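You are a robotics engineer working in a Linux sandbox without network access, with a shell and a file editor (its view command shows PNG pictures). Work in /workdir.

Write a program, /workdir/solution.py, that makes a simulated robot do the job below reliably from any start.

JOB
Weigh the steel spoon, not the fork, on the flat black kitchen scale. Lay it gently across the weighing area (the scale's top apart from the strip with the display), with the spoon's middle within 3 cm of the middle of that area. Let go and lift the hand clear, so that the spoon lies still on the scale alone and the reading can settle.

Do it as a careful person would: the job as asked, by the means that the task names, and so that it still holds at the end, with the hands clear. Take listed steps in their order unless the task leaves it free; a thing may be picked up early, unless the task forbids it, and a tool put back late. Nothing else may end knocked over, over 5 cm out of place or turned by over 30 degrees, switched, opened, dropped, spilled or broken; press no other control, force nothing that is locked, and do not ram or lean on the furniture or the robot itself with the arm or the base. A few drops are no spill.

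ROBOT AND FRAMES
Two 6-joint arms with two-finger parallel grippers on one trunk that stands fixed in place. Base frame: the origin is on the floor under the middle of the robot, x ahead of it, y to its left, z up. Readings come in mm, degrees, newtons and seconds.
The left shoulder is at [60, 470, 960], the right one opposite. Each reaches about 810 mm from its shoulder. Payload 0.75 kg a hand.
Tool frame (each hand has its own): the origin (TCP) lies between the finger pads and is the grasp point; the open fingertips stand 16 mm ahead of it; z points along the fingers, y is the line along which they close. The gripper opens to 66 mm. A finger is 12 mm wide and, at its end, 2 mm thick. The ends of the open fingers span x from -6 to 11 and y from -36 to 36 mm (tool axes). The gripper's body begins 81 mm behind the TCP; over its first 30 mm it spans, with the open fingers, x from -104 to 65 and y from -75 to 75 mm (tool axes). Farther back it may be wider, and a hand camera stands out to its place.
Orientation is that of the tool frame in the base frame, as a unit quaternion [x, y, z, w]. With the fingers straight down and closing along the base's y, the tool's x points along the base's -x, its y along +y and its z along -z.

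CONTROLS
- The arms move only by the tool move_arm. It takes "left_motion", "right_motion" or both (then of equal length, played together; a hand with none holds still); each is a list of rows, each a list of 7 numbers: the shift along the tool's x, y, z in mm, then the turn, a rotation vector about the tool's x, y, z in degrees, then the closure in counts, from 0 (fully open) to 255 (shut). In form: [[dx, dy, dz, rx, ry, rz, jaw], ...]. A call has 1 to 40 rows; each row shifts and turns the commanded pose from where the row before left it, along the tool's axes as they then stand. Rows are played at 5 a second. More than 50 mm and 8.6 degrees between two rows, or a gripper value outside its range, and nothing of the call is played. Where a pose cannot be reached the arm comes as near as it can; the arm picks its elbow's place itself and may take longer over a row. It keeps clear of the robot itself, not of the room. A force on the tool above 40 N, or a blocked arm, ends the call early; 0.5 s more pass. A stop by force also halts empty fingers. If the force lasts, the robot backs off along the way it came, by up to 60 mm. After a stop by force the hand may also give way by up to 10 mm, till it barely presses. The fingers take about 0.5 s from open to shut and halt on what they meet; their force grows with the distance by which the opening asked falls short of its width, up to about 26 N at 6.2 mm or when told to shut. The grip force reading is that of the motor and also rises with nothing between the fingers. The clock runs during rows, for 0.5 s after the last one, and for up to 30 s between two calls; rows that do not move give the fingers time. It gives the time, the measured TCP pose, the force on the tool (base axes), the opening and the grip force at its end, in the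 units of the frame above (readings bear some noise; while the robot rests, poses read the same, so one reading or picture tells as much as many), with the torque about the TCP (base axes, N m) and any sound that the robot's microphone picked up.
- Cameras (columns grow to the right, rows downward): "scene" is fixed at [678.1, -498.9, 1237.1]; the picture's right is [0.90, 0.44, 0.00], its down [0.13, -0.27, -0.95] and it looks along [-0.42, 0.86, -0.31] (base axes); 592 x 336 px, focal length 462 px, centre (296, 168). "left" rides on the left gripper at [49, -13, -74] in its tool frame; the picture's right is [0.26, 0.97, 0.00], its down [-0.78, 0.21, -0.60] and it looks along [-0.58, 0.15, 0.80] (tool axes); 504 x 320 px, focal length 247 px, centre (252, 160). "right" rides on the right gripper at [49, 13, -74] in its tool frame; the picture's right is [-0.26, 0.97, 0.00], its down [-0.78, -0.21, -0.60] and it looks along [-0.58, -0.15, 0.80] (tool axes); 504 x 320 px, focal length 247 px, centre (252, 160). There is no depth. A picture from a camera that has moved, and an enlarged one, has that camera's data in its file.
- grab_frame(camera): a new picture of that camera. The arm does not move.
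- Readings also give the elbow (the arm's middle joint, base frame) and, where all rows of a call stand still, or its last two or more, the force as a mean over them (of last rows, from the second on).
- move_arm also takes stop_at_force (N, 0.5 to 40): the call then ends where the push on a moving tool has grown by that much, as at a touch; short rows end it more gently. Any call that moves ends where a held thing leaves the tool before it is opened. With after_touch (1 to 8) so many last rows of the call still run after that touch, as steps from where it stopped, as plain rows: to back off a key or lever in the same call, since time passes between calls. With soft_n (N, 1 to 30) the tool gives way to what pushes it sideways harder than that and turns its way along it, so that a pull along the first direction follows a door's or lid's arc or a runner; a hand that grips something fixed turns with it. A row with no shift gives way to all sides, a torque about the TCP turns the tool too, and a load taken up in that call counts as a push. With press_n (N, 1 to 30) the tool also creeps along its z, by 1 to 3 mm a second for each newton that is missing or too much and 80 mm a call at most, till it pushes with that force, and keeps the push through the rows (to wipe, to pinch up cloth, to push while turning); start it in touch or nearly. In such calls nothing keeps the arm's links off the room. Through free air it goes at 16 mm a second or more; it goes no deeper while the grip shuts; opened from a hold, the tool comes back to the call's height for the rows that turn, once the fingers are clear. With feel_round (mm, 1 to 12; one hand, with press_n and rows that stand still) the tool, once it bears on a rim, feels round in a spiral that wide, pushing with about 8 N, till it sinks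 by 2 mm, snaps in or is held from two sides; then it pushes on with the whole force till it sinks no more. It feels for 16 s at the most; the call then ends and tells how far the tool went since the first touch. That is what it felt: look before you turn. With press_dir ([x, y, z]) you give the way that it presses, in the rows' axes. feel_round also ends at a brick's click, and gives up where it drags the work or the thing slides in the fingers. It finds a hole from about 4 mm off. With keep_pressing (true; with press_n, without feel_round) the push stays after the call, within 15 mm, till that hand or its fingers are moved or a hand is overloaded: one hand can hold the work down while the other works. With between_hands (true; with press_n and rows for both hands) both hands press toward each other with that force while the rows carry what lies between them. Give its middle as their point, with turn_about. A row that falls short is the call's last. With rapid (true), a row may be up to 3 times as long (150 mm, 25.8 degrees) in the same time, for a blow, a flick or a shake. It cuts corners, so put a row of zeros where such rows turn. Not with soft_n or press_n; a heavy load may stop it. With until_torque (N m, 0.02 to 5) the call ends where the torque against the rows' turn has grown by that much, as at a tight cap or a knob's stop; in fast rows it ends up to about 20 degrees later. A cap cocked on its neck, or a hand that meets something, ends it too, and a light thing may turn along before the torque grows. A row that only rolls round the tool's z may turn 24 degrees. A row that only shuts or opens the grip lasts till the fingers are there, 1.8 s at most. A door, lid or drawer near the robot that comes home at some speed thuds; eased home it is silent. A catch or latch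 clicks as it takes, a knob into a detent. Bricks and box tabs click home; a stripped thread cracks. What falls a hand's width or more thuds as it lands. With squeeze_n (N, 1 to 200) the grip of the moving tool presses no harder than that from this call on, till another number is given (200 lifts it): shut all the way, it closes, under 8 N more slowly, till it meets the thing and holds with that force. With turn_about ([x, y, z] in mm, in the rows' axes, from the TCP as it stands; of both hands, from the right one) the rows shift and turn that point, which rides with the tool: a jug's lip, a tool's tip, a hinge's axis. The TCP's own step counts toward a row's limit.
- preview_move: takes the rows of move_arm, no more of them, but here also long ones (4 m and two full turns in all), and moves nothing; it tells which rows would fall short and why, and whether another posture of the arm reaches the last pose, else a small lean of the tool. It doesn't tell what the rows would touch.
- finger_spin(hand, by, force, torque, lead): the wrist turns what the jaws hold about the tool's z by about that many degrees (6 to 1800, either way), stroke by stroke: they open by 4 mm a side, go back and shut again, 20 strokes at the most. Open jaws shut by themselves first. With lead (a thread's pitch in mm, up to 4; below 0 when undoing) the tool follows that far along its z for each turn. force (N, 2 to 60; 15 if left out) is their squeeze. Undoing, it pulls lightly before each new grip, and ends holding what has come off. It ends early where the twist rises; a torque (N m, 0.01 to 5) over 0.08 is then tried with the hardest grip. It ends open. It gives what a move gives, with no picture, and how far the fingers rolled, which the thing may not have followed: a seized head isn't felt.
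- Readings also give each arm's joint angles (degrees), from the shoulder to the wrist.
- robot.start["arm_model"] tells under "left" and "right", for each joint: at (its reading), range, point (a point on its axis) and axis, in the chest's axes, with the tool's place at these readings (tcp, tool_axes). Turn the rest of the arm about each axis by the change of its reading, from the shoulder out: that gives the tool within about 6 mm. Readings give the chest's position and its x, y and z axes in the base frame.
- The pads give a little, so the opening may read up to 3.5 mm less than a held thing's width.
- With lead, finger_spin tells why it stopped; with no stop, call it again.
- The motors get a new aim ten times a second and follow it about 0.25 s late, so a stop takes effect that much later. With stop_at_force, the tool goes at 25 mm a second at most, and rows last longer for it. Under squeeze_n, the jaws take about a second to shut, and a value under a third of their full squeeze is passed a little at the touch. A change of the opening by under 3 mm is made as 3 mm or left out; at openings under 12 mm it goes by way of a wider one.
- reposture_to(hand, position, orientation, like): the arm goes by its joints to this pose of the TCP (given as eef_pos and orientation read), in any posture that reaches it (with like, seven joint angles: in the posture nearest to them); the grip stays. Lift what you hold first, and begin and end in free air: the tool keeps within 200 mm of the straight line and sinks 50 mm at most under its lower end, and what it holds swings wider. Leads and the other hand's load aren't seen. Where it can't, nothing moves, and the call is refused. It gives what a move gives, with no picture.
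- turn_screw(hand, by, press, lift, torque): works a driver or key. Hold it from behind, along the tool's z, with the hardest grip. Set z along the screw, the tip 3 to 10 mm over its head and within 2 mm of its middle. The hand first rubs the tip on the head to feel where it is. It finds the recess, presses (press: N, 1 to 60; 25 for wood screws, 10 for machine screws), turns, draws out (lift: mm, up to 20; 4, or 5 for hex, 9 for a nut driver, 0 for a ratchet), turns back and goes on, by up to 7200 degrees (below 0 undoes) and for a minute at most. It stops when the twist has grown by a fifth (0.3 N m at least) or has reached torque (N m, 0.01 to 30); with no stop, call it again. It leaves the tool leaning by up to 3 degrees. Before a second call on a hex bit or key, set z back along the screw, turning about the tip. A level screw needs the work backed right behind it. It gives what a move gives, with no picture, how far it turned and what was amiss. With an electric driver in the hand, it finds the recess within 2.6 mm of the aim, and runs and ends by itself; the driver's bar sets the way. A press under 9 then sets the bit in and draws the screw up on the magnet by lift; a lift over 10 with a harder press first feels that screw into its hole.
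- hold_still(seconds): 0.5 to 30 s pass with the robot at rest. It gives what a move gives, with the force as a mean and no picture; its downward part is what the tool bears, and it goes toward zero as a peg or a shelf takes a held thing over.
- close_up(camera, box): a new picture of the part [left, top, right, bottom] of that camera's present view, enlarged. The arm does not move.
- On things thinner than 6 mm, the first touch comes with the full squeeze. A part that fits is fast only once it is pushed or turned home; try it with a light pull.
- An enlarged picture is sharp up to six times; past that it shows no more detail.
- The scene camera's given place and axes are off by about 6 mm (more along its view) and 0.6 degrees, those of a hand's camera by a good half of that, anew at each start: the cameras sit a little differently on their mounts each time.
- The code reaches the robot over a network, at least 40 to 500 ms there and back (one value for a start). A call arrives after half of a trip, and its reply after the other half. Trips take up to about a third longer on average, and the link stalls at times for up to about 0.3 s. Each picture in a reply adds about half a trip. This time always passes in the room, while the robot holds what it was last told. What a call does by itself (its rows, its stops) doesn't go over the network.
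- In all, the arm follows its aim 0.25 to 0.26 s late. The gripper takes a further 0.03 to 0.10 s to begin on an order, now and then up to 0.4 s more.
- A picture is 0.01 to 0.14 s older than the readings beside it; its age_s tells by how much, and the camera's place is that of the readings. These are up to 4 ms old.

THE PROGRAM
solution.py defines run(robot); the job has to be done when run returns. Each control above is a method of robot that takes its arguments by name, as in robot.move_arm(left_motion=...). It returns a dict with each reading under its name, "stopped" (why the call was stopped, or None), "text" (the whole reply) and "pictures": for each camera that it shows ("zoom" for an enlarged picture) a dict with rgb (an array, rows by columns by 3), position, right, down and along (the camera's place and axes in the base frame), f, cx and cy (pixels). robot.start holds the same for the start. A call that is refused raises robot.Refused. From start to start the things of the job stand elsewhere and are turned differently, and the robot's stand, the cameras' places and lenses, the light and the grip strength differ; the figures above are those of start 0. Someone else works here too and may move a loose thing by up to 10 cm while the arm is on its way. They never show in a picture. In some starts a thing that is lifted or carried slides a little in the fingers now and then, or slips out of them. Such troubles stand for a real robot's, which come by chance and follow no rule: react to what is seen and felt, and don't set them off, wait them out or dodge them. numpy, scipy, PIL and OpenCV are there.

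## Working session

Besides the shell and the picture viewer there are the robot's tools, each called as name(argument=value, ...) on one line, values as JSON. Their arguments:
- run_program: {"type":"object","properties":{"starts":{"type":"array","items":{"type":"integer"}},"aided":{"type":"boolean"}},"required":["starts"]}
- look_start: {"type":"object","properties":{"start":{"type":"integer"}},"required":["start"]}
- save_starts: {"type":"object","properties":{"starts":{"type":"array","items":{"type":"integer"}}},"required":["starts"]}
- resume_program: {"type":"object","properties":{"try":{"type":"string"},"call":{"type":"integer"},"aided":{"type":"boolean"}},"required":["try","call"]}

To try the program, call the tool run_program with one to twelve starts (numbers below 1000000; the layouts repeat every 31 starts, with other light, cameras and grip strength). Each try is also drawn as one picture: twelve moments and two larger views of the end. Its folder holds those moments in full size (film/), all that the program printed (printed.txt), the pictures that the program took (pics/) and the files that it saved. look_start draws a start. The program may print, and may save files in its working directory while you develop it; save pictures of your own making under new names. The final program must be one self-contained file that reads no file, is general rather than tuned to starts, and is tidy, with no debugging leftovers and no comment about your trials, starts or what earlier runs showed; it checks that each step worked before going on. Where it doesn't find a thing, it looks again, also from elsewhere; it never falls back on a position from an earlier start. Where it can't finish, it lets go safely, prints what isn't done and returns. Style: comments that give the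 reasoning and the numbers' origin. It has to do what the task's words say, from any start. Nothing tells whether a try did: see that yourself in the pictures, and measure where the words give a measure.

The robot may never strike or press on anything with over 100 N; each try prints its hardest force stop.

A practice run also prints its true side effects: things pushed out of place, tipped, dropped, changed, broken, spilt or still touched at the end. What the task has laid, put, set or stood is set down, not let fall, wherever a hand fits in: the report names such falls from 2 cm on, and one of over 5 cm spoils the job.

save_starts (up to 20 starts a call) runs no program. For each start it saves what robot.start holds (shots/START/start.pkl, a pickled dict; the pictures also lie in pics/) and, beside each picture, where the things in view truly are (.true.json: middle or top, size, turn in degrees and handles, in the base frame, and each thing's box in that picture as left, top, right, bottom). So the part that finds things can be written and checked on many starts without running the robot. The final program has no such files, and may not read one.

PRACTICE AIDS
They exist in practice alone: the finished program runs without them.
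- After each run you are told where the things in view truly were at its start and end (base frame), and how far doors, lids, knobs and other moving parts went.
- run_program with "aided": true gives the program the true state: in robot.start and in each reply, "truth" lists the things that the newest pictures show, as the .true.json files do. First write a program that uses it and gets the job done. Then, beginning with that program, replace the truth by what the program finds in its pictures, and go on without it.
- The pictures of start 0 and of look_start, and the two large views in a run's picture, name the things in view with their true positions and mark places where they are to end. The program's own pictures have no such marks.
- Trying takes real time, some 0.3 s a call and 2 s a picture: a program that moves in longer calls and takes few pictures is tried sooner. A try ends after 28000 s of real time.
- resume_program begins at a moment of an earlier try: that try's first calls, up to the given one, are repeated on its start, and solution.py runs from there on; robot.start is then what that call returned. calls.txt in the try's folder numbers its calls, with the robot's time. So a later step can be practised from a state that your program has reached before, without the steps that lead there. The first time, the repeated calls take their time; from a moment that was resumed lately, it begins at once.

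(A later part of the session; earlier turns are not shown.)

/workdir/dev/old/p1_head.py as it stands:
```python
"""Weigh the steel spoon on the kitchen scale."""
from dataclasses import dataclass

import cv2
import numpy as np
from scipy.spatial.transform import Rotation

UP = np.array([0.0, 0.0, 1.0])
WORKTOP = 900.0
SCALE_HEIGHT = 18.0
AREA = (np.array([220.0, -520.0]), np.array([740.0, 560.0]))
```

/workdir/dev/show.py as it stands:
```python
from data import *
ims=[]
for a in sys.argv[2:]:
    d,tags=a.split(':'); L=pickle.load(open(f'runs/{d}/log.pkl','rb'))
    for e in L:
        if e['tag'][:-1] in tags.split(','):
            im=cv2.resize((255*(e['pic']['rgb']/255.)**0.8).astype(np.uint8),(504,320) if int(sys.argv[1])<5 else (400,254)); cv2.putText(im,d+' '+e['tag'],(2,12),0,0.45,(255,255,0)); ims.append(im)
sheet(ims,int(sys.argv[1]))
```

```bash
cd /workdir; cut -c1-170 runs/009_start0/trace.txt | sed 's/rows=//' | tail -75
```

```text
  #11 picture left
search spoon f=247 [<[462.4  35.8 889.9] yaw -89.9 tilt [ 0.2 -1.7] sl -1.4 sup [96 96 97 97] seen [ 46  44 100 100] d 1.65>]
search fork f=247 []
  #12 t=24.9 l 5 p=[462.3, 26.9, 946.9] F=[-0.4, 1.2, 5.7] o=30.0 g=0.0 
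    move err [ 0.3 -1.3  2.3] at [462.8  24.5 940.3] [-90.   20.    3.9] lead 0.00
  #13 picture left
search spoon f=247 [<[462.7  33.6 889.3] yaw -89.9 tilt [ 0.9 -1.6] sl -0.3 sup [96 96 97 92] seen [ 41  39 100  28] d 2.02>]
search fork f=247 []
  #14 t=26.9 l 5 p=[462.5, 25.4, 928.2] F=[1.9, -1.9, 6.0] o=30.0 g=0.0 
    move err [ 0.2 -0.6  0.6] at [463.   23.  921.6] [-89.6  20.1   4. ] lead 0.00
  #15 t=28.0 l 2 p=[462.6, 25.3, 925.9] F=[2.8, -1.2, 6.6] o=30.0 g=0.0 
  #16 t=29.0 l 2 p=[462.0, 25.2, 923.4] F=[3.2, -1.1, 5.9] o=30.0 g=0.0 
  #17 t=30.1 l 2 p=[462.1, 25.2, 920.0] F=[2.7, -1.8, 5.3] o=30.0 g=0.0 
  #18 t=31.1 l 2 p=[461.9, 25.1, 917.6] F=[3.0, -2.2, 6.3] o=30.0 g=0.0 
  #19 t=32.1 l 2 p=[462.0, 25.0, 916.1] F=[1.8, -0.9, 6.4] o=30.0 g=0.1 
  #20 t=33.2 l 2 p=[462.4, 24.9, 915.8] F=[7.6, -4.8, 12.3] o=30.4 g=0.7 
  #21 t=34.2 l 2 p=[462.7, 25.0, 915.6] F=[7.2, -4.3, 15.3] o=30.7 g=1.8 
  #22 t=35.3 l 2 p=[462.5, 25.1, 915.7] F=[10.8, -7.2, 16.7] o=30.6 g=1.9 
  #23 t=36.3 l 2 p=[462.5, 25.1, 915.7] F=[2.3, 0.3, 10.0] o=30.6 g=1.5 
NOTE touch True [463.   22.6 909.2] [-89.7  20.6   4. ] [912.]
  #24 t=38.8 l 7 p=[460.1, 23.6, 915.6] F=[5.7, -4.2, 12.4] o=10.4 g=23.1 
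  #25 t=41.2 l 9 p=[461.0, 25.2, 944.6] F=[-18.3, 19.1, -5.2] o=10.4 g=23.9 
  #26 t=42.7 l 4 p=[462.9, 25.5, 950.3] F=[10.3, -10.0, 1.3] o=10.4 g=23.3 
  #27 t=43.7 l 2 p=[463.1, 24.7, 950.2] F=[19.2, -18.5, 0.8] o=10.4 g=23.6 
    move err [ 0.5 -0.3 -7.6] at [463.5  22.4 943.6] [-89.8  19.5   3.5] lead 1.00
NOTE lifted [463.5  22.4 943.6] 10.4 9.2
  #28 picture zoom
  #29 t=45.8 l 6 p=[462.3, 85.0, 958.0] F=[19.1, -16.9, 1.5] o=10.2 g=22.4 
    move err [ 0.2 -1.2  0.3] at [462.7  82.6 951.4] [-89.9  19.8   3.5] lead 0.99
  #30 t=47.8 l 7 p=[460.5, 148.0, 958.0] F=[17.8, -12.4, 1.1] o=10.2 g=22.5 
    move err [-0.6  0.4  0.3] at [461.  145.6 951.4] [-89.3  19.7   3.8] lead 0.98
  #31 t=49.9 l 7 p=[459.9, 209.1, 958.2] F=[17.3, -9.4, -0.7] o=10.2 g=23.2 
    move err [-0.2 -0.1  0.5] at [460.4 206.7 951.6] [-89.2  20.2   4. ] lead 0.97
  #32 t=51.9 l 7 p=[461.6, 269.7, 957.6] F=[17.0, -6.7, -2.7] o=10.2 g=22.8 
    move err [ 2.5 -0.9 -0.1] at [462.1 267.3 951.1] [-89.   20.4   4.1] lead 1.00
  #33 picture left
search scale f=247 [<[380.6 269.  914.3] yaw 1.0 tilt [ 0.7 -2.1] sl 0.0 sup [96 96 94 65] seen [ 57  67 100   0] d 1.77>]
  #34 t=53.6 l 4 p=[480.7, 266.0, 958.7] F=[-14.5, 4.4, -2.7] o=10.2 g=22.6 
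    move err [-3.5  2.9  1.1] at [481.2 263.6 952.1] [-88.8  19.8   4.1] lead 0.00
  #35 t=55.3 l 5 p=[485.0, 263.4, 945.4] F=[-4.2, 2.4, 3.6] o=10.2 g=23.1 
    move err [0.7 0.3 2.7] at [485.5 261.  938.8] [-89.1  19.9   4. ] lead 0.00
  #36 t=56.3 l 2 p=[485.7, 263.2, 944.8] F=[-2.6, 1.5, 4.2] o=10.2 g=22.8 
  #37 t=57.4 l 2 p=[486.0, 263.0, 943.4] F=[-3.8, 1.7, 4.3] o=10.2 g=22.2 
  #38 t=58.4 l 2 p=[486.7, 262.9, 942.7] F=[2.0, -0.1, 6.7] o=10.2 g=22.7 
  #39 t=59.5 l 2 p=[486.8, 262.7, 941.4] F=[0.8, -0.5, 5.3] o=10.2 g=22.7 
  #40 t=60.5 l 2 p=[487.2, 262.7, 939.9] F=[2.0, -0.1, 6.3] o=10.2 g=22.7 
  #41 t=61.5 l 2 p=[486.6, 262.7, 937.8] F=[1.2, -1.2, 5.9] o=10.2 g=22.5 
  #42 t=62.6 l 2 p=[486.9, 262.6, 936.8] F=[1.5, 0.8, 5.8] o=10.2 g=22.9 
  #43 t=63.6 l 2 p=[487.3, 262.8, 935.6] F=[0.9, -0.4, 6.0] o=10.2 g=23.0 
  #44 t=64.7 l 2 p=[487.6, 262.1, 934.9] F=[1.5, 1.2, 6.8] o=10.2 g=22.6 
  #45 t=65.7 l 2 p=[487.6, 262.4, 933.8] F=[0.7, 0.2, 8.3] o=10.2 g=23.3 
  #46 t=66.8 l 2 p=[487.8, 262.3, 933.7] F=[1.8, -0.3, 11.1] o=10.2 g=22.5 
  #47 t=67.8 l 2 p=[488.3, 261.5, 933.6] F=[4.9, -0.8, 14.4] o=10.2 g=23.0 
  #48 t=68.9 l 2 p=[488.5, 261.4, 933.6] F=[6.6, -0.6, 14.4] o=10.2 g=22.1 
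  #49 t=69.9 l 2 p=[488.5, 261.3, 933.6] F=[0.4, 1.3, 10.6] o=10.2 g=22.8 
NOTE touch True [489.1 258.9 927.1] [-88.9  20.6   4.9] [927.2]
NOTE let go [489.1 258.9 927.1] 10.2
  #50 t=72.0 l 6 p=[490.7, 262.3, 934.1] F=[0.9, 0.1, 5.9] o=29.4 g=0.1 
  #51 t=74.2 l 8 p=[486.1, 262.4, 981.6] F=[1.2, 0.1, -8.0] o=30.1 g=0.0 
    move err [ -4.9   0.2 -15. ] at [486.5 260.  975. ] [-89.2  19.7   3.2] lead 1.00
  #52 t=75.7 l 3 p=[486.7, 262.0, 995.8] F=[2.0, -1.2, -9.6] o=30.1 g=0.0 
    move err [ 0.6 -0.4 -0.8] at [487.1 259.6 989.2] [-89.2  19.7   3.2] lead 1.00
  #53 t=77.5 l 6 p=[409.8, 347.5, 1107.0] F=[2.2, 0.0, -8.2] o=66.0 g=0.0 
    move err [-0.2 -1.2  0.1] at [ 409.8  348.7 1100.1] [-89.6  -9.6   0. ] lead 0.99
  #54 picture left
search scale f=247 [<[386.9 269.2 915.1] yaw 0.8 tilt [ 2.  -0.5] sl 0.0 sup [97 97 94 94] seen [100 100 100 100] d 0.78>, <[571.8 -12.  916.6] yaw 2.9 tilt [2.9 1.6] sl 
  #55 picture zoom
search scale f=568 [<[386.4 266.9 914.7] yaw 0.7 tilt [ 2.6 -0.6] sl 0.0 sup [97 97 94 94] seen [100 100 100 100] d 1.79>]
search spoon f=247 [<[492.9 289.8 907.2] yaw -88.4 tilt [-0.3 -1.3] sl -0.6 sup [98 96 97 97] seen [100 100 100 100] d 0.73>]
  #56 picture zoom
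search spoon f=414 [<[494.  285.5 911.3] yaw -87.8 tilt [ 1.  -0.8] sl -1.1 sup [98 96 97 97] seen [100 100 100 100] d 1.22>]
search fork f=414 []
  #57 t=83.2 l 14 p=[328.8, 410.2, 1130.2] F=[12.2, -4.2, 8.3] o=66.0 g=0.0 
    move err [-1.1  0.3  3.2] at [ 328.9  410.2 1123.2] [-13.2   0.4   0.3] lead 0.31
PRINT Done: the spoon lies on the scale, 13 mm from the middle of the weighing area.
```

```bash
cd /workdir; grep -v " rows=\|move err" runs/009_start21/trace.txt | cut -c1-170 | head -52; echo; grep -v " rows=\|move err" runs/009_start23/trace.txt | cut -c1-170 | head -32
```

```text
  #3 picture left
search scale f=247 [<[425.  104.1 921.9] yaw 1.0 tilt [ 0.1 -3.9] sl 0.0 sup [97 97 94 94] seen [100 100 100 100] d 0.73>]
  #4 picture zoom
search scale f=867 [<[432.   99.  918.8] yaw 1.8 tilt [ 1.3 -2.7] sl -0.0 sup [97 97 94 94] seen [100 100 100 100] d 2.48>]
search spoon f=247 [<[382.4 199.3 900.3] yaw 98.4 tilt [0.5 3.6] sl 0.5 sup [82 71 60 86] seen [100 100 100 100] d 0.79>]
  #5 picture zoom
search spoon f=598 []
  #8 picture right
search spoon f=247 [<[ 450.5 -105.9  899.1] yaw -89.3 tilt [0.2 1.1] sl -0.5 sup [85 71 97 64] seen [100 100 100 100] d 0.50>]
  #9 picture zoom
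search spoon f=661 [<[ 452.  -102.9  895.6] yaw -88.9 tilt [0.1 1.2] sl -1.1 sup [98 98 97 90] seen [100 100 100 100] d 1.33>]
search fork f=661 []
search fork f=247 [<[477.2  83.8 899.4] yaw -5.3 tilt [-4.7 -0. ] sl 0.3 sup [81 59 97 72] seen [100 100 100 100] d 0.31>]
  #11 picture right
search fork f=247 []
  #14 picture left
search fork f=247 []
  #17 picture right
search fork f=247 [<[ 594.1 -109.7  901. ] yaw -93.3 tilt [-1.7 -0.4] sl 1.0 sup [98 98 84 88] seen [100 100 100 100] d 0.46>, <[ 457.4 -104.8  900.9] yaw -91.7 tilt [-0.
  #18 picture zoom
search fork f=789 [<[ 603.4 -113.4  909.2] yaw -91.8 tilt [-0.8  1.9] sl 0.2 sup [98 98 92 97] seen [100 100 100 100] d 1.41>]
search spoon f=789 []
NOTE plan <right flip 180.0 lean [10.  4.] spot [467.4 -81.9 895.6] yaw 131>
  #20 picture right
search spoon f=247 [<[ 451.9 -107.4  894.1] yaw -89.7 tilt [0.9 1.1] sl -0.4 sup [98 94 88 82] seen [100 100  16   8] d 1.69>]
PRINT Setback: the spoon is no longer under the hand.
NOTE let go [ 451.7 -109.3  955.7] 66.1
  #23 picture right
search scale f=247 []
  #26 picture left
search scale f=247 [<[430.9 107.  922.9] yaw 0.8 tilt [-1.5 -3.3] sl 0.0 sup [97 93 94 65] seen [ 92  28 100   0] d 0.72>]
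  #28 picture left
search scale f=247 [<[433.7  97.5 921.3] yaw 1.4 tilt [ 1.2 -3.4] sl 0.0 sup [97 97 94 94] seen [100 100 100 100] d 1.29>]
  #29 picture zoom
search scale f=562 [<[435.3  97.1 919.4] yaw 1.5 tilt [ 1.2 -2.8] sl -0.0 sup [97 97 94 94] seen [100 100 100 100] d 2.90>]
search spoon f=247 []
  #32 picture right
search spoon f=247 [<[ 449.8 -110.   893. ] yaw -89.3 tilt [ 0.9 -0.7] sl -0.0 sup [98 98 82 93] seen [100 100 100 100] d 1.17>]
  #33 picture zoom
search spoon f=345 [<[ 450.6 -110.6  893. ] yaw -89.1 tilt [ 1.1 -0.4] sl -0.1 sup [98 98 93 93] seen [100 100 100 100] d 1.62>]
search fork f=345 []
search fork f=247 []
  #35 picture right
search fork f=247 [<[ 611.8 -119.2  895.2] yaw -89.7 tilt [ 0.1 -0.1] sl 0.0 sup [98 98 97 88] seen [100 100 100 100] d 0.93>]
  #36 picture zoom
search fork f=449 [<[ 613.2 -118.2  900.5] yaw -90.9 tilt [-0.6  1.5] sl 0.3 sup [98 98 92 92] seen [100 100 100 100] d 1.69>]
search spoon f=449 []
NOTE plan <right flip 180.0 lean [10.  4.] spot [471.1 -86.6 893. ] yaw 131>
  #38 picture right
search spoon f=247 [<[ 451.3 -107.8  894. ] yaw -89.7 tilt [1.3 0.4] sl -0.1 sup [98 96 93 90] seen [100 100  32  20] d 1.54>]
search fork f=247 []
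  #40 picture right

  #3 picture left
search scale f=247 [<[422.4 142.2 918. ] yaw 0.6 tilt [-0. -0.] sl 0.0 sup [97 97 94 94] seen [100 100 100 100] d 0.73>]
  #4 picture zoom
search scale f=863 [<[429.8 145.8 916.5] yaw 0.1 tilt [-1.1  1.6] sl -0.0 sup [97 97 94 94] seen [100 100 100 100] d 2.50>]
search spoon f=247 []
  #7 picture right
search spoon f=247 []
  #9 picture right
search spoon f=247 [<[568.7 -70.1 897.6] yaw -88.6 tilt [-1.3 -0.1] sl 0.0 sup [98 98 97 97] seen [100 100 100 100] d 0.52>]
  #10 picture zoom
search spoon f=857 [<[568.7 -69.  893.9] yaw -88.1 tilt [-1.2 -0.5] sl -0.9 sup [98 98 97 97] seen [100 100 100 100] d 1.81>]
search fork f=857 []
search fork f=247 [<[618.4 -62.4 899.1] yaw -87.9 tilt [-0.4  1.3] sl -0.1 sup [98 98 97 97] seen [100 100 100 100] d 0.46>, <[576.3 -71.2 901. ] yaw -90.0 tilt [-1.   1.
  #11 picture zoom
search fork f=882 []
  #12 picture zoom
search fork f=858 []
  #15 picture left
search fork f=247 []
  #17 picture left
search fork f=247 []
  #20 picture right
search fork f=247 []
  #23 picture left
search fork f=247 [<[368.4 494.7 902. ] yaw 96.6 tilt [1.8 2.6] sl 0.7 sup [81 65 80 97] seen [100 100 100 100] d 0.72>, <[368.3 446.9 902.5] yaw 95.5 tilt [1.2 2.3] sl 0
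  #24 picture zoom
search fork f=631 []
  #25 picture zoom
search fork f=651 []
  #26 picture zoom
search fork f=598 [<[377.5 570.9 898.5] yaw 90.2 tilt [1.9 6.8] sl 0.6 sup [76 89 84 80] seen [100 100 100 100] d 1.64>]
search spoon f=598 []
```

```bash
cd /workdir; grep -v " rows=\|move err" runs/009_start21/trace.txt | cut -c1-170 | sed -n '53,90p' | grep -A12 "#40\|plan"; echo; grep -v " rows=\|move err" runs/009_start23/trace.txt | cut -c1-170 | sed -n '33,38p';  python3 dev/show.py 4 009_start21:20,38,40,8 009_start23:9,11,26,28,30 009_start0:11,13,28
```

```text
NOTE plan <left flip 180.0 lean [35.  0.] spot None yaw 91>
  #90 picture left
search spoon f=247 [<[472.8 -85.4 904.2] yaw 130.6 tilt [ 1.2 -1.6] sl -0.4 sup [98 98 65 65] seen [100 100   0  12] d 1.52>]
PRINT Setback: the spoon is no longer under the hand.
NOTE let go [471.3 -72.4 953.6] 66.1
  #93 picture left
search scale f=247 [<[432.9  97.3 920.7] yaw 1.1 tilt [ 0.4 -3.1] sl 0.0 sup [97 97 94 94] seen [100 100 100 100] d 1.49>]
  #94 picture zoom
search scale f=426 [<[433.8  97.6 919.6] yaw 1.2 tilt [ 0.3 -2.9] sl -0.0 sup [97 97 94 94] seen [100 100 100 100] d 2.55>]
search spoon f=247 []
  #97 picture right
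search spoon f=247 [<[473.  -84.7 893. ] yaw 130.2 tilt [ 2.2 -0.5] sl 0.1 sup [98 98 97 97] seen [100 100 100 100] d 1.13>]
  #98 picture zoom
--
NOTE plan <left flip 180.0 lean [35.  0.] spot None yaw 91>
  #101 picture left

NOTE plan <right flip 180.0 lean [35. -8.] spot [406.7 -37.6 893.9] yaw -68>
  #28 picture right
search spoon f=247 [<[567.5 -68.4 894.7] yaw -88.5 tilt [-0.4 -0.7] sl -0.4 sup [98 98 76 65] seen [100 100   4   0] d 1.48>]
PRINT Setback: the spoon is no longer under the hand.
NOTE let go [568.3 -83.  952.9] 66.0
  #32 picture left
```

View /workdir/dev/m.png

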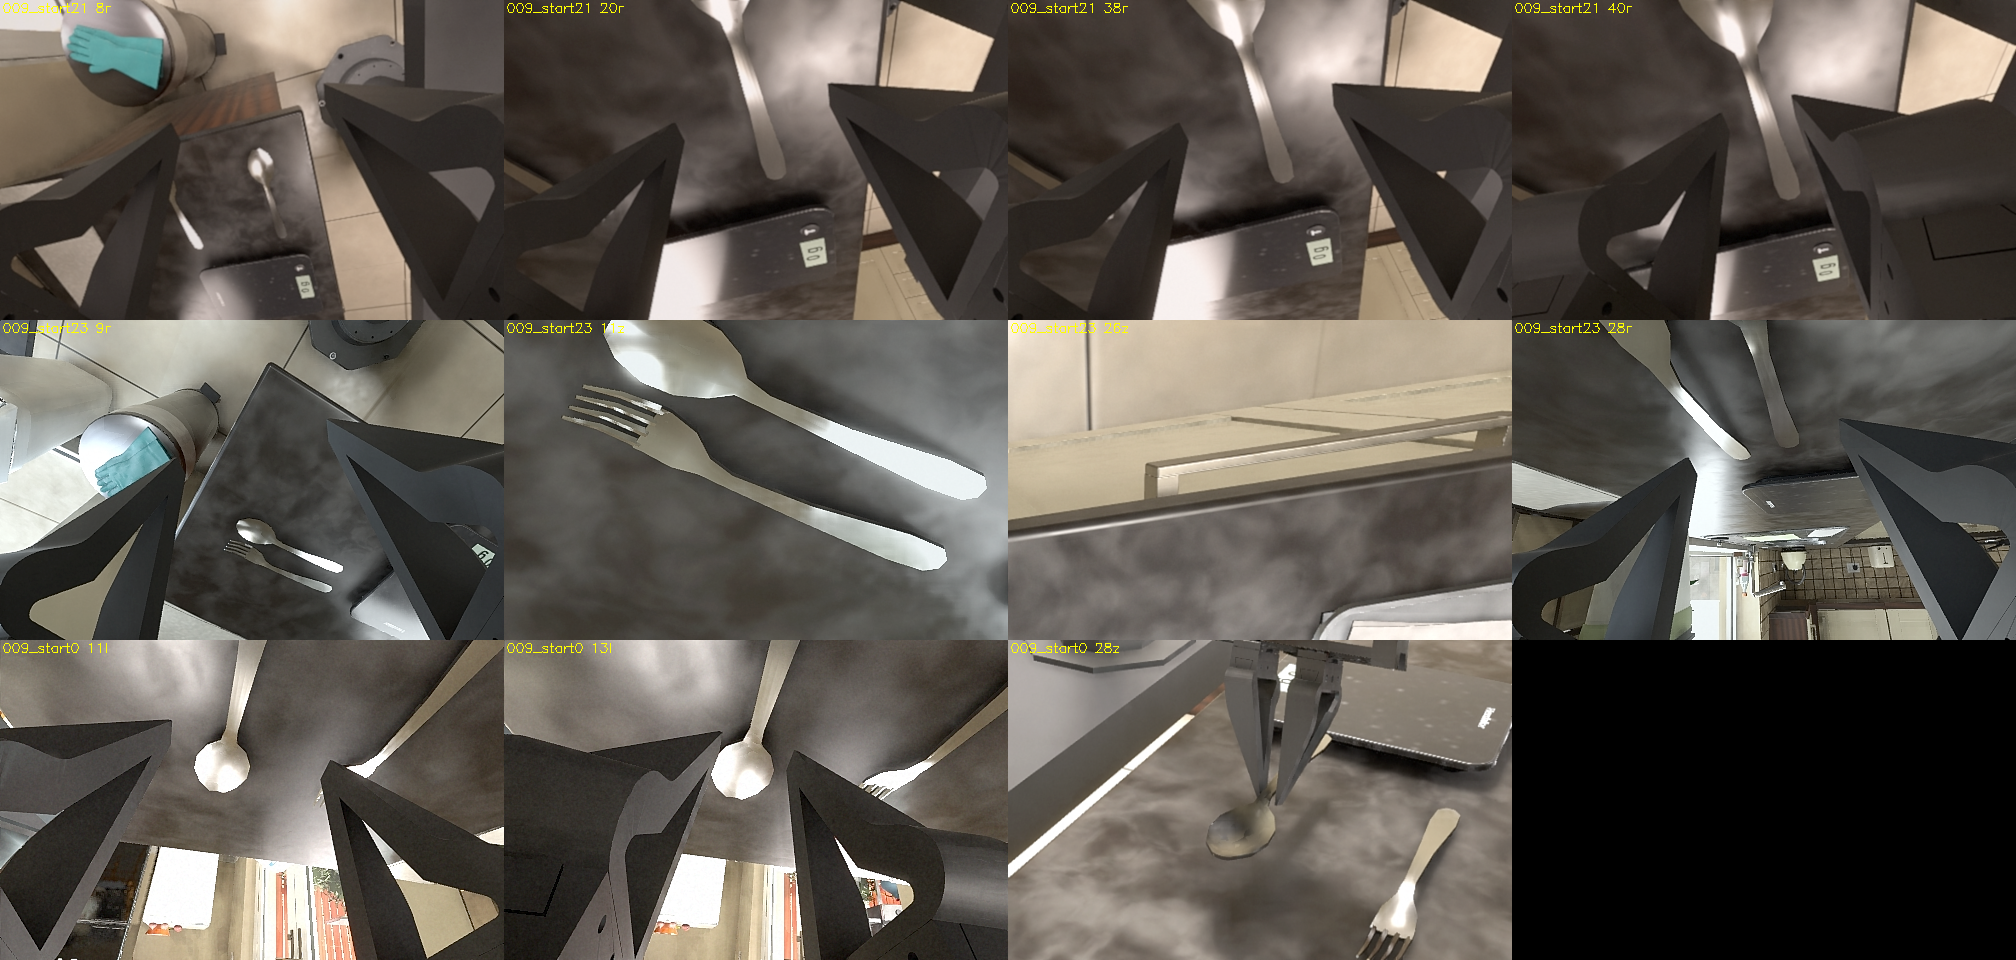

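```bash
cd /workdir; ls; ls dev; ls runs; wc -l dev/p*.py; cat dev/p1_head.py dev/p2_vision.py
```

```text
dev
pics
runs
shots
solution.py
start0
base.py
build.sh
data.py
e1.py
ev.py
fing.py
hand0.png
hand1.png
lag.py
lag2.py
m.png
mont.py
old
p1_head.py
p2_vision.py
p3_arm.py
p4_job.py
p9_debug.py
scene0.png
scene1.png
scene2.png
sh2.py
sheet.py
show.py
t1.py
t2.py
t3.pkl
t3.py
t3b.py
t4.py
t5.py
t6.py
t7.py
t8.py
tab.py
u.py
x1.py
003_start0
004_start0
005_start0
006_start1
006_start11
006_start14
006_start2
006_start21
006_start23
006_start29
006_start5
006_start6
006_start7
007_start0
007_start21
008_start21
008_start3
008_start4
009_start0
009_start21
009_start23
   39 dev/p1_head.py
  297 dev/p2_vision.py
  192 dev/p3_arm.py
  335 dev/p4_job.py
   62 dev/p9_debug.py
  925 total
"""Weigh the steel spoon on the kitchen scale.

The hand cameras find the scale by its pale display and the spoon by its outline, which is also
compared with the fork's. One hand pinches the spoon's neck, carries it low over the worktop,
lowers it until the scale bears it, lets go, and measures from above where it lies. If the hand
that reaches the scale cannot reach the spoon, the other hand first lays the spoon nearer.

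Lengths are in mm and angles in degrees, in the base frame unless said otherwise.
"""
from dataclasses import dataclass

import cv2
import numpy as np
from scipy.spatial.transform import Rotation

UP = np.array([0.0, 0.0, 1.0])
# A standard kitchen worktop. The figure guides the cameras; the fingers feel for the real top.
WORKTOP = 900.0
# Corners of the part of the worktop that is searched: all that one hand or the other can reach.
AREA = np.array([[260.0, -520.0], [740.0, 560.0]])


class Setback(Exception):
    """A step did not work; the message says what was seen or felt."""


def about(axes, degrees):
    return Rotation.from_euler(axes, degrees, degrees=True).as_matrix()


def wrap(degrees):
    return (degrees + 180.0) % 360.0 - 180.0


def grid(*ranges):
    """All combinations of the given values, one in each row."""
    return np.stack(np.meshgrid(*ranges, indexing="ij"), -1).reshape(-1, len(ranges)).astype(float)


# ---------------------------------------------------------------------------------- the things

class Outline:
    """A thing's edges in its own frame, as evenly spaced points with their tangents.

    The edges come in four parts that are judged separately, so that one strong line in a picture
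    (the worktop's edge, say) cannot pass for the whole thing.
    """

    def __init__(self, name, level, parts, spacing):
        self.name, self.level = name, level  # level: the height at which the thing is expected
        points, tangents, labels = [], [], []
        for label, line in enumerate(parts):
            line = np.array(line, float)
            along = np.r_[0, np.cumsum(np.linalg.norm(np.diff(line, axis=0), axis=1))]
            count = round(along[-1] / spacing)
            for s in (np.arange(count) + 0.5) * along[-1] / count:
                i = np.searchsorted(along, s) - 1
                tangent = (line[i + 1] - line[i]) / (along[i + 1] - along[i])
                points.append(line[i] + (s - along[i]) * tangent)
                tangents.append(tangent)
                labels.append(label)
        self.points, self.tangents = np.array(points), np.array(tangents)
        self.parts = [np.array(labels) == label for label in range(len(parts))]


def both_sides(*profiles):
    return [np.multiply(profile, [1, side, 1]) for profile in profiles for side in (1, -1)]


# The cutlery's shapes, measured in close-ups: (distance from the middle toward the head, half
# width, height of the edge over the worktop). The neck arches 12 mm up, so fingers get round it.
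SPOON = Outline("spoon", WORKTOP, both_sides(
    [(-92, 0, 3), (-92, 2.8, 3), (-87, 7.8, 3), (-68, 9, 4.5), (-18.5, 5, 10.3), (20, 3.7, 12), (31.6, 5.3, 9.6)],
    [(31.6, 5.3, 9.6), (38.4, 12, 9), (53, 19.1, 9), (67, 19.7, 9), (82.4, 14.7, 9), (92, 6, 9), (92, 0, 9)]), 3.0)
FORK = Outline("fork", WORKTOP, both_sides(
    [(-94.5, 0, 3), (-94.5, 2.9, 3), (-89.3, 8, 3), (-69, 9.2, 4.5), (-15.4, 5.2, 10.3), (20, 4, 12), (31, 5.7, 10)],
    [(31, 5.7, 10), (44, 12, 5.3), (57, 12.8, 2.6), (75, 12, 3.2), (94.5, 10, 9.5)]), 3.0)

# The black scale hardly shows on a dark worktop, so it is placed by its pale 24 x 60 mm display.
# Its frame lies in its top, in the display's middle, with x toward the weighing area. The body
# measures 220 x 170 x 18 mm; the first 36 mm are the strip with the display and the tare button.
SCALE_TOP = WORKTOP + 18.0
SCALE = Outline("scale", SCALE_TOP, [[(-12, -28, 0), (-12, 28, 0)], [(12, -28, 0), (12, 28, 0)],
                                     [(-10, -30, 0), (10, -30, 0)], [(-10, 30, 0), (10, 30, 0)]], 2.0)
SCALE_MIDDLE, SCALE_HALF = np.array([86.0, 0.0, 0.0]), np.array([110.0, 85.0])
WEIGHING_MIDDLE = np.array([104.0, 0.0, 0.0])
TARE_BUTTON = np.array([0.0, -55.0, 0.0])


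@dataclass
class Sighting:
    """Where a picture shows a thing.

    A hand truly leans some degrees away from its reading. That lean (tilt, about the TCP at
    pivot) is fitted along with the thing's pose, so middle is where the TCP has to be sent.
    """
    outline: Outline
    middle: np.ndarray
    yaw: float
    slope: float
    tilt: np.ndarray
    pivot: np.ndarray
    support: np.ndarray = None  # for each part: the share of its visible points that lie on an edge
    seen: np.ndarray = None  # for each part: the share of its points that are in view
    detail: float = 0.0  # pixels per mm in the most foreshortened direction

    def at(self, points):
        """Points of the thing's own frame in the base frame."""
        return self.middle + np.asarray(points, float) @ about("z", self.yaw).T

    def own(self, points):
        """Points of the base frame in the thing's own frame."""
        return (points - self.middle) @ about("z", self.yaw)

    def apparent(self, points):
        """Points of the thing's own frame where they appear to the camera as it is read."""
        level = self.at(np.asarray(points, float) @ about("y", -self.slope).T)
        return self.pivot + (level - self.pivot) @ about("xy", self.tilt).T

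    @property
    def extent(self):
        """What a good look has to show, in the own frame; of the scale, both ends of the strip too."""
        points = self.outline.points[::4]
        return np.r_[points, [1.2 * TARE_BUTTON, -1.2 * TARE_BUTTON]] if self.outline is SCALE else points

    @property
    def merit(self):
        return self.support.min() + np.mean(self.support * self.seen)


def over_scale(scale, points, margin=0.0):
    return (np.abs(scale.own(points) - SCALE_MIDDLE)[..., :2] < SCALE_HALF + margin).all(-1)


# -------------------------------------------------------------------------------------- seeing

# Corners of one finger and its slide in the tool frame (y from the pad), as the hand camera sees them.
FINGER = np.array([(7, 0, 17), (-7, 0, 17), (7, 3, 17), (-14, 0, -55), (20, 34, -35), (18, 45, -55), (-14, 45, -60)])


class View:
    """A hand camera's picture, with the means to find outlines in it.

    Only edges are used: steel mirrors the room and may be lighter or darker than the worktop.
    """

    def __init__(self, picture, tcp, tool_axes, opening):
        self.origin, self.pivot = np.array(picture["position"], float), tcp
        self.axes = np.array([picture["right"], picture["down"], picture["along"]], float)
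        self.focal = picture["f"]
        self.centre = np.array([picture["cx"], picture["cy"]]) - 0.5
        # The root evens out the grain, which grows with brightness.
        self.image = np.sqrt(np.asarray(picture["rgb"], np.float32) + 8.0)
        self.clear = np.zeros(self.image.shape[:2], np.uint8)
        self.clear[3:-3, 3:-3] = 1
        for side in (1, -1):
            corners = tcp + ((FINGER + [0, opening / 2, 0]) * [1, side, 1]) @ tool_axes.T
            hull = cv2.convexHull(self.project(corners).astype(np.int32))
            cv2.fillConvexPoly(self.clear, hull, 0)
            cv2.polylines(self.clear, [hull], True, 0, int(0.04 * self.focal))  # the mount's error
        self.dx, self.dy = self.gradients(1)
        size = np.sqrt((self.dx ** 2 + self.dy ** 2).sum(2))
        self.grain = max(float(np.median(size[self.clear > 0])), 0.03)

    def gradients(self, fill):
        """The picture's gradients, after dark strokes of under fill pixels have been filled in."""
        brush = cv2.getStructuringElement(cv2.MORPH_ELLIPSE, (fill, fill))
        smooth = cv2.GaussianBlur(cv2.morphologyEx(self.image, cv2.MORPH_CLOSE, brush), (0, 0), 0.7)
        return cv2.Scharr(smooth, -1, 1, 0) / 32, cv2.Scharr(smooth, -1, 0, 1) / 32

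    def project(self, points):
        local = (points - self.origin) @ self.axes.T
        return self.centre + self.focal * local[..., :2] / np.maximum(local[..., 2:], 1.0)

    @staticmethod
    def sample(image, pixels):
        flat = np.clip(pixels, -1e4, 1e4).astype(np.float32).reshape(len(pixels), -1, 2)
        values = cv2.remap(image, flat[..., 0], flat[..., 1], cv2.INTER_LINEAR)
        return values.reshape(pixels.shape[:-1] + image.shape[2:])

    def edge_maps(self, low, high, z, bins):
        """A level plane seen from above in 2 mm cells: for each of bins directions, its edges (0 to 1)."""
        xs, ys = (np.arange(low[i], high[i]) for i in (0, 1))
        pixels = self.project(np.stack(np.broadcast_arrays(xs[:, None], ys[None], z), -1))
        clear = self.sample(self.clear, pixels) > 0
        dx, dy = self.sample(self.dx, pixels), self.sample(self.dy, pixels)
        gx, gy = (dx * step[..., :1] + dy * step[..., 1:]
                  for step in np.gradient(pixels.astype(np.float32), axis=(0, 1)))
        # Doubled angles make an edge count the same whichever side of it is the lighter.
        cos2, sin2, power, sharp = (cv2.GaussianBlur(a.sum(2), (0, 0), 1.0) for a in (
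            gx * gx - gy * gy, 2 * gx * gy, gx * gx + gy * gy, dx * dx + dy * dy))
        weight = sharp / (sharp + (2.5 * self.grain) ** 2) / (power + 1e-9)
        maps = []
        for angle in np.arange(bins, dtype=np.float32) * np.float32(2 * np.pi / bins):
            edge = np.clip(1.6 * (cos2 * np.cos(angle) + sin2 * np.sin(angle)) * weight - 0.4, 0, 1) * clear
            edge = cv2.GaussianBlur(cv2.dilate(edge, np.ones((3, 3))), (0, 0), 1.2)
            # What is hidden speaks neither for a thing nor against it.
            maps.append(np.where(clear, edge, np.float32(0.25))[::2, ::2].copy())
        rows, cols = np.nonzero(clear)
        return maps, np.array([xs[rows].mean(), ys[cols].mean(), z]) if len(rows) else None

    def candidates(self, outline, low, high, z, yaws, count):
        """The count places (x, y, yaw) between low and high where the outline covers most edges."""
        bins, pad = 12, 55  # pad, in cells: half a spoon and some more
        height = outline.points[:, 2].mean()
        maps, in_view = self.edge_maps(low - 2 * pad, high + 2 * pad, z + height, bins)
        if in_view is None:
            return []
        # Points over or under the mapped plane appear shifted along the line of sight.
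        ray = np.r_[np.clip(in_view[:2], low, high), in_view[2]] - self.origin
        parallax = (outline.points[:, 2:] - height) * ray[:2] / ray[2]
        rows, cols = np.array(maps[0].shape) - 2 * pad
        best, best_yaw = np.zeros((rows, cols), np.float32), np.zeros((rows, cols))
        for yaw in yaws:
            turn = about("z", yaw)[:2, :2]
            tangents = outline.tangents[:, :2] @ turn.T
            normals = np.round((np.arctan2(tangents[:, 1], tangents[:, 0]) / np.pi + 0.5) * bins).astype(int) % bins
            for size in (0.9, 1.0, 1.1):  # the camera's lean makes things look up to a tenth larger or smaller
                cells = np.round((size * outline.points[:, :2] @ turn.T - parallax) / 2).astype(int)
                cells = np.clip(cells, -pad, pad) + pad
                score = np.ones((rows, cols), np.float32)
                for part in outline.parts:
                    members = list(zip(normals[part], *cells[part].T))[::2]
                    score *= sum(maps[k][i:i + rows, j:j + cols] for k, i, j in members) / len(members) + 0.05
                best_yaw[score > best] = yaw
                best = np.maximum(best, score)
        found = []
        for _ in range(count):
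            i, j = np.unravel_index(np.argmax(best), best.shape)
            found.append((low[0] + 2 * i, low[1] + 2 * j, best_yaw[i, j]))
            cv2.circle(best, (int(j), int(i)), 6, 0, -1)
        return found

    def edges(self, guess, reach):
        """For each point of the guessed outline, the best edge along it within reach pixels.

        Gives the edges' pixels, their normals, their strengths in units of the grain, and which
        points are in view.
        """
        outline = guess.outline
        pixels = self.project(guess.apparent(outline.points))
        tangent = self.project(guess.apparent(outline.points + outline.tangents)) - pixels
        per_mm = np.linalg.norm(tangent, axis=1, keepdims=True) + 1e-9
        tangent = tangent / per_mm
        normal = tangent[:, ::-1] * [1, -1]
        offsets = np.linspace(-reach, reach, 2 * int(np.ceil(2 * reach)) + 1)
        # Averaging over 4 mm of the outline brings a faint edge out of the grain.
        spread = np.clip(2 * per_mm, 1.5, 5.0) * np.linspace(-1, 1, 5)
        probes = pixels[:, None] + offsets[None, :, None] * normal[:, None]
        spots = probes[:, :, None] + spread[:, None, :, None] * tangent[:, None, None]
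        dx, dy = (self.sample(d, spots).mean(2) for d in (self.dx, self.dy))
        across, along = (np.linalg.norm(dx * way[:, None, :1] + dy * way[:, None, 1:], axis=2)
                         for way in (normal, tangent))
        peak = np.zeros(across.shape, bool)
        peak[:, 1:-1] = (across[:, 1:-1] >= across[:, :-2]) & (across[:, 1:-1] > across[:, 2:])
        clear = self.sample(self.clear, probes) > 0
        strength = np.maximum(across - along, 0) / self.grain * peak * clear
        pick = np.argmax(strength / (strength + 4) * np.exp(-(offsets / reach) ** 2), axis=1)
        index = np.arange(len(pick))
        return probes[index, pick], normal, strength[index, pick] * clear[:, len(offsets) // 2], clear.all(1)

    def fit(self, outline, x, y, z, yaw, tilt):
        """Draw the outline onto the picture's edges by robust least squares, from coarse to fine."""
        def sighting(s):
            return Sighting(outline, s[:3], wrap(s[3]), s[4], s[5:], self.pivot)

        def misses(s):
            return ((self.project(sighting(s).apparent(outline.points)) - targets) * normal).sum(1)

        state = prior = np.array([x, y, z, yaw, 0.0, *tilt])
        # Place and yaw are free. The height is known to the readings' error, the camera's lean is
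        # 2 to 6 degrees, and cutlery slopes only if it leans on something.
        prior_weight = np.array([100, 100, 8, 50, 0.1 if outline is SCALE else 2.5, 3.5, 3.5]) ** -2.0
        per_mm = self.focal / np.linalg.norm(state[:3] - self.origin)
        for reach in np.maximum(np.array([7, 5, 4, 3, 2, 1.5]) * per_mm, 2.5):
            targets, normal, strength, _ = self.edges(sighting(state), reach)
            trust = strength ** 2 / (strength ** 2 + 4) / (0.6 * reach) ** 2
            for _ in range(3):
                miss = misses(state)
                slopes = np.stack([(misses(state + 0.1 * e) - miss) / 0.1 for e in np.eye(7)], 1)
                weight = trust / (1 + (miss / (0.35 * reach)) ** 2)
                state = state - np.linalg.solve(slopes.T @ (slopes * weight[:, None]) + np.diag(prior_weight),
                                                slopes.T @ (weight * miss) + (state - prior) * prior_weight)
        found = sighting(state)
        _, _, strength, visible = self.edges(found, max(1.2 * per_mm, 2.0))
        on_edge = (strength > 1.5) & visible
        # Two made-up points give a part that is nearly hidden a support that only just passes.
        found.support = np.array([(on_edge[part].sum() + 1.3) / (visible[part].sum() + 2) for part in outline.parts])
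        found.seen = np.array([visible[part].mean() for part in outline.parts])
        cross = self.project(found.apparent([(0, 0, 0), (1, 0, 0), (0, 1, 0)]))
        found.detail = np.linalg.svd(cross[1:] - cross[0], compute_uv=False)[-1]
        return found

    def shades(self, sighting, points):
        """The brightness at those of the thing's points that are in view."""
        pixels = self.project(sighting.apparent(points))
        return self.sample(self.image, pixels).mean(1)[self.sample(self.clear, pixels) > 0]

    def is_display(self, sighting):
        """A display is paler all round than the glass beside it, and has dark digits on it."""
        inside, outside, field = (self.shades(sighting, points) for points in (
            SCALE.points * [0.85, 0.93, 0], SCALE.points * [1.3, 1.12, 0], grid(range(-8, 9), range(-24, 25), [0])))
        return (min(len(inside), len(outside), len(field)) >= 20
                and np.percentile(inside, 20) > 1.05 * np.percentile(outside, 70)
                and 0.03 < np.mean(field < 0.85 * np.median(inside)) < 0.6)

    def search(self, outline, near=None, radius=0.0, turn=0.0):
        """Sightings of the outline, best first: anywhere, or within radius and turn of the sighting near."""
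        if near is None:
            (low, high), z, tilt = AREA, outline.level, (0.0, 0.0)
            yaws = np.arange(-90, 90, 6.0) if outline is SCALE else np.arange(0, 360, 4.0)
            distance = 1.2 * (self.origin[2] - z)
        else:
            low, high, z, tilt = near.middle[:2] - radius, near.middle[:2] + radius, near.middle[2], near.tilt
            yaws = near.yaw + np.arange(-turn, turn + 1, 4.0)
            distance = np.linalg.norm(near.middle - self.origin)
        # The digits' strokes, under 4 mm wide, would be taken for the display's border.
        self.dx, self.dy = self.gradients(2 * int(np.ceil(2 * self.focal / distance)) + 1 if outline is SCALE else 1)
        fits = [self.fit(outline, x, y, z, yaw, tilt)
                for x, y, yaw in self.candidates(outline, low, high, z, yaws, 4 if near else 8)]
        found = []
        for fit in sorted(fits, key=lambda fit: -fit.merit):
            # Under 0.3 pixels per mm the two sides of a handle run together and anything fits.
            if (fit.support.min() >= 0.55 and fit.support.mean() >= 0.74 and fit.seen.mean() >= 0.45
                    and fit.detail >= 0.3 and abs(fit.middle[2] - z) < 30
                    and (outline is not SCALE or self.is_display(fit))
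                    and all(np.linalg.norm(fit.middle - other.middle) > 25 for other in found)):
                found.append(fit)
        return found

    def beats_rival(self, cutlery):
        """Spoon and fork have the same handle, so each has to fit better than the other does."""
        rivals = self.search(FORK if cutlery.outline is SPOON else SPOON, cutlery, 15.0, 4.0)
        return not rivals or rivals[0].merit < cutlery.merit
```

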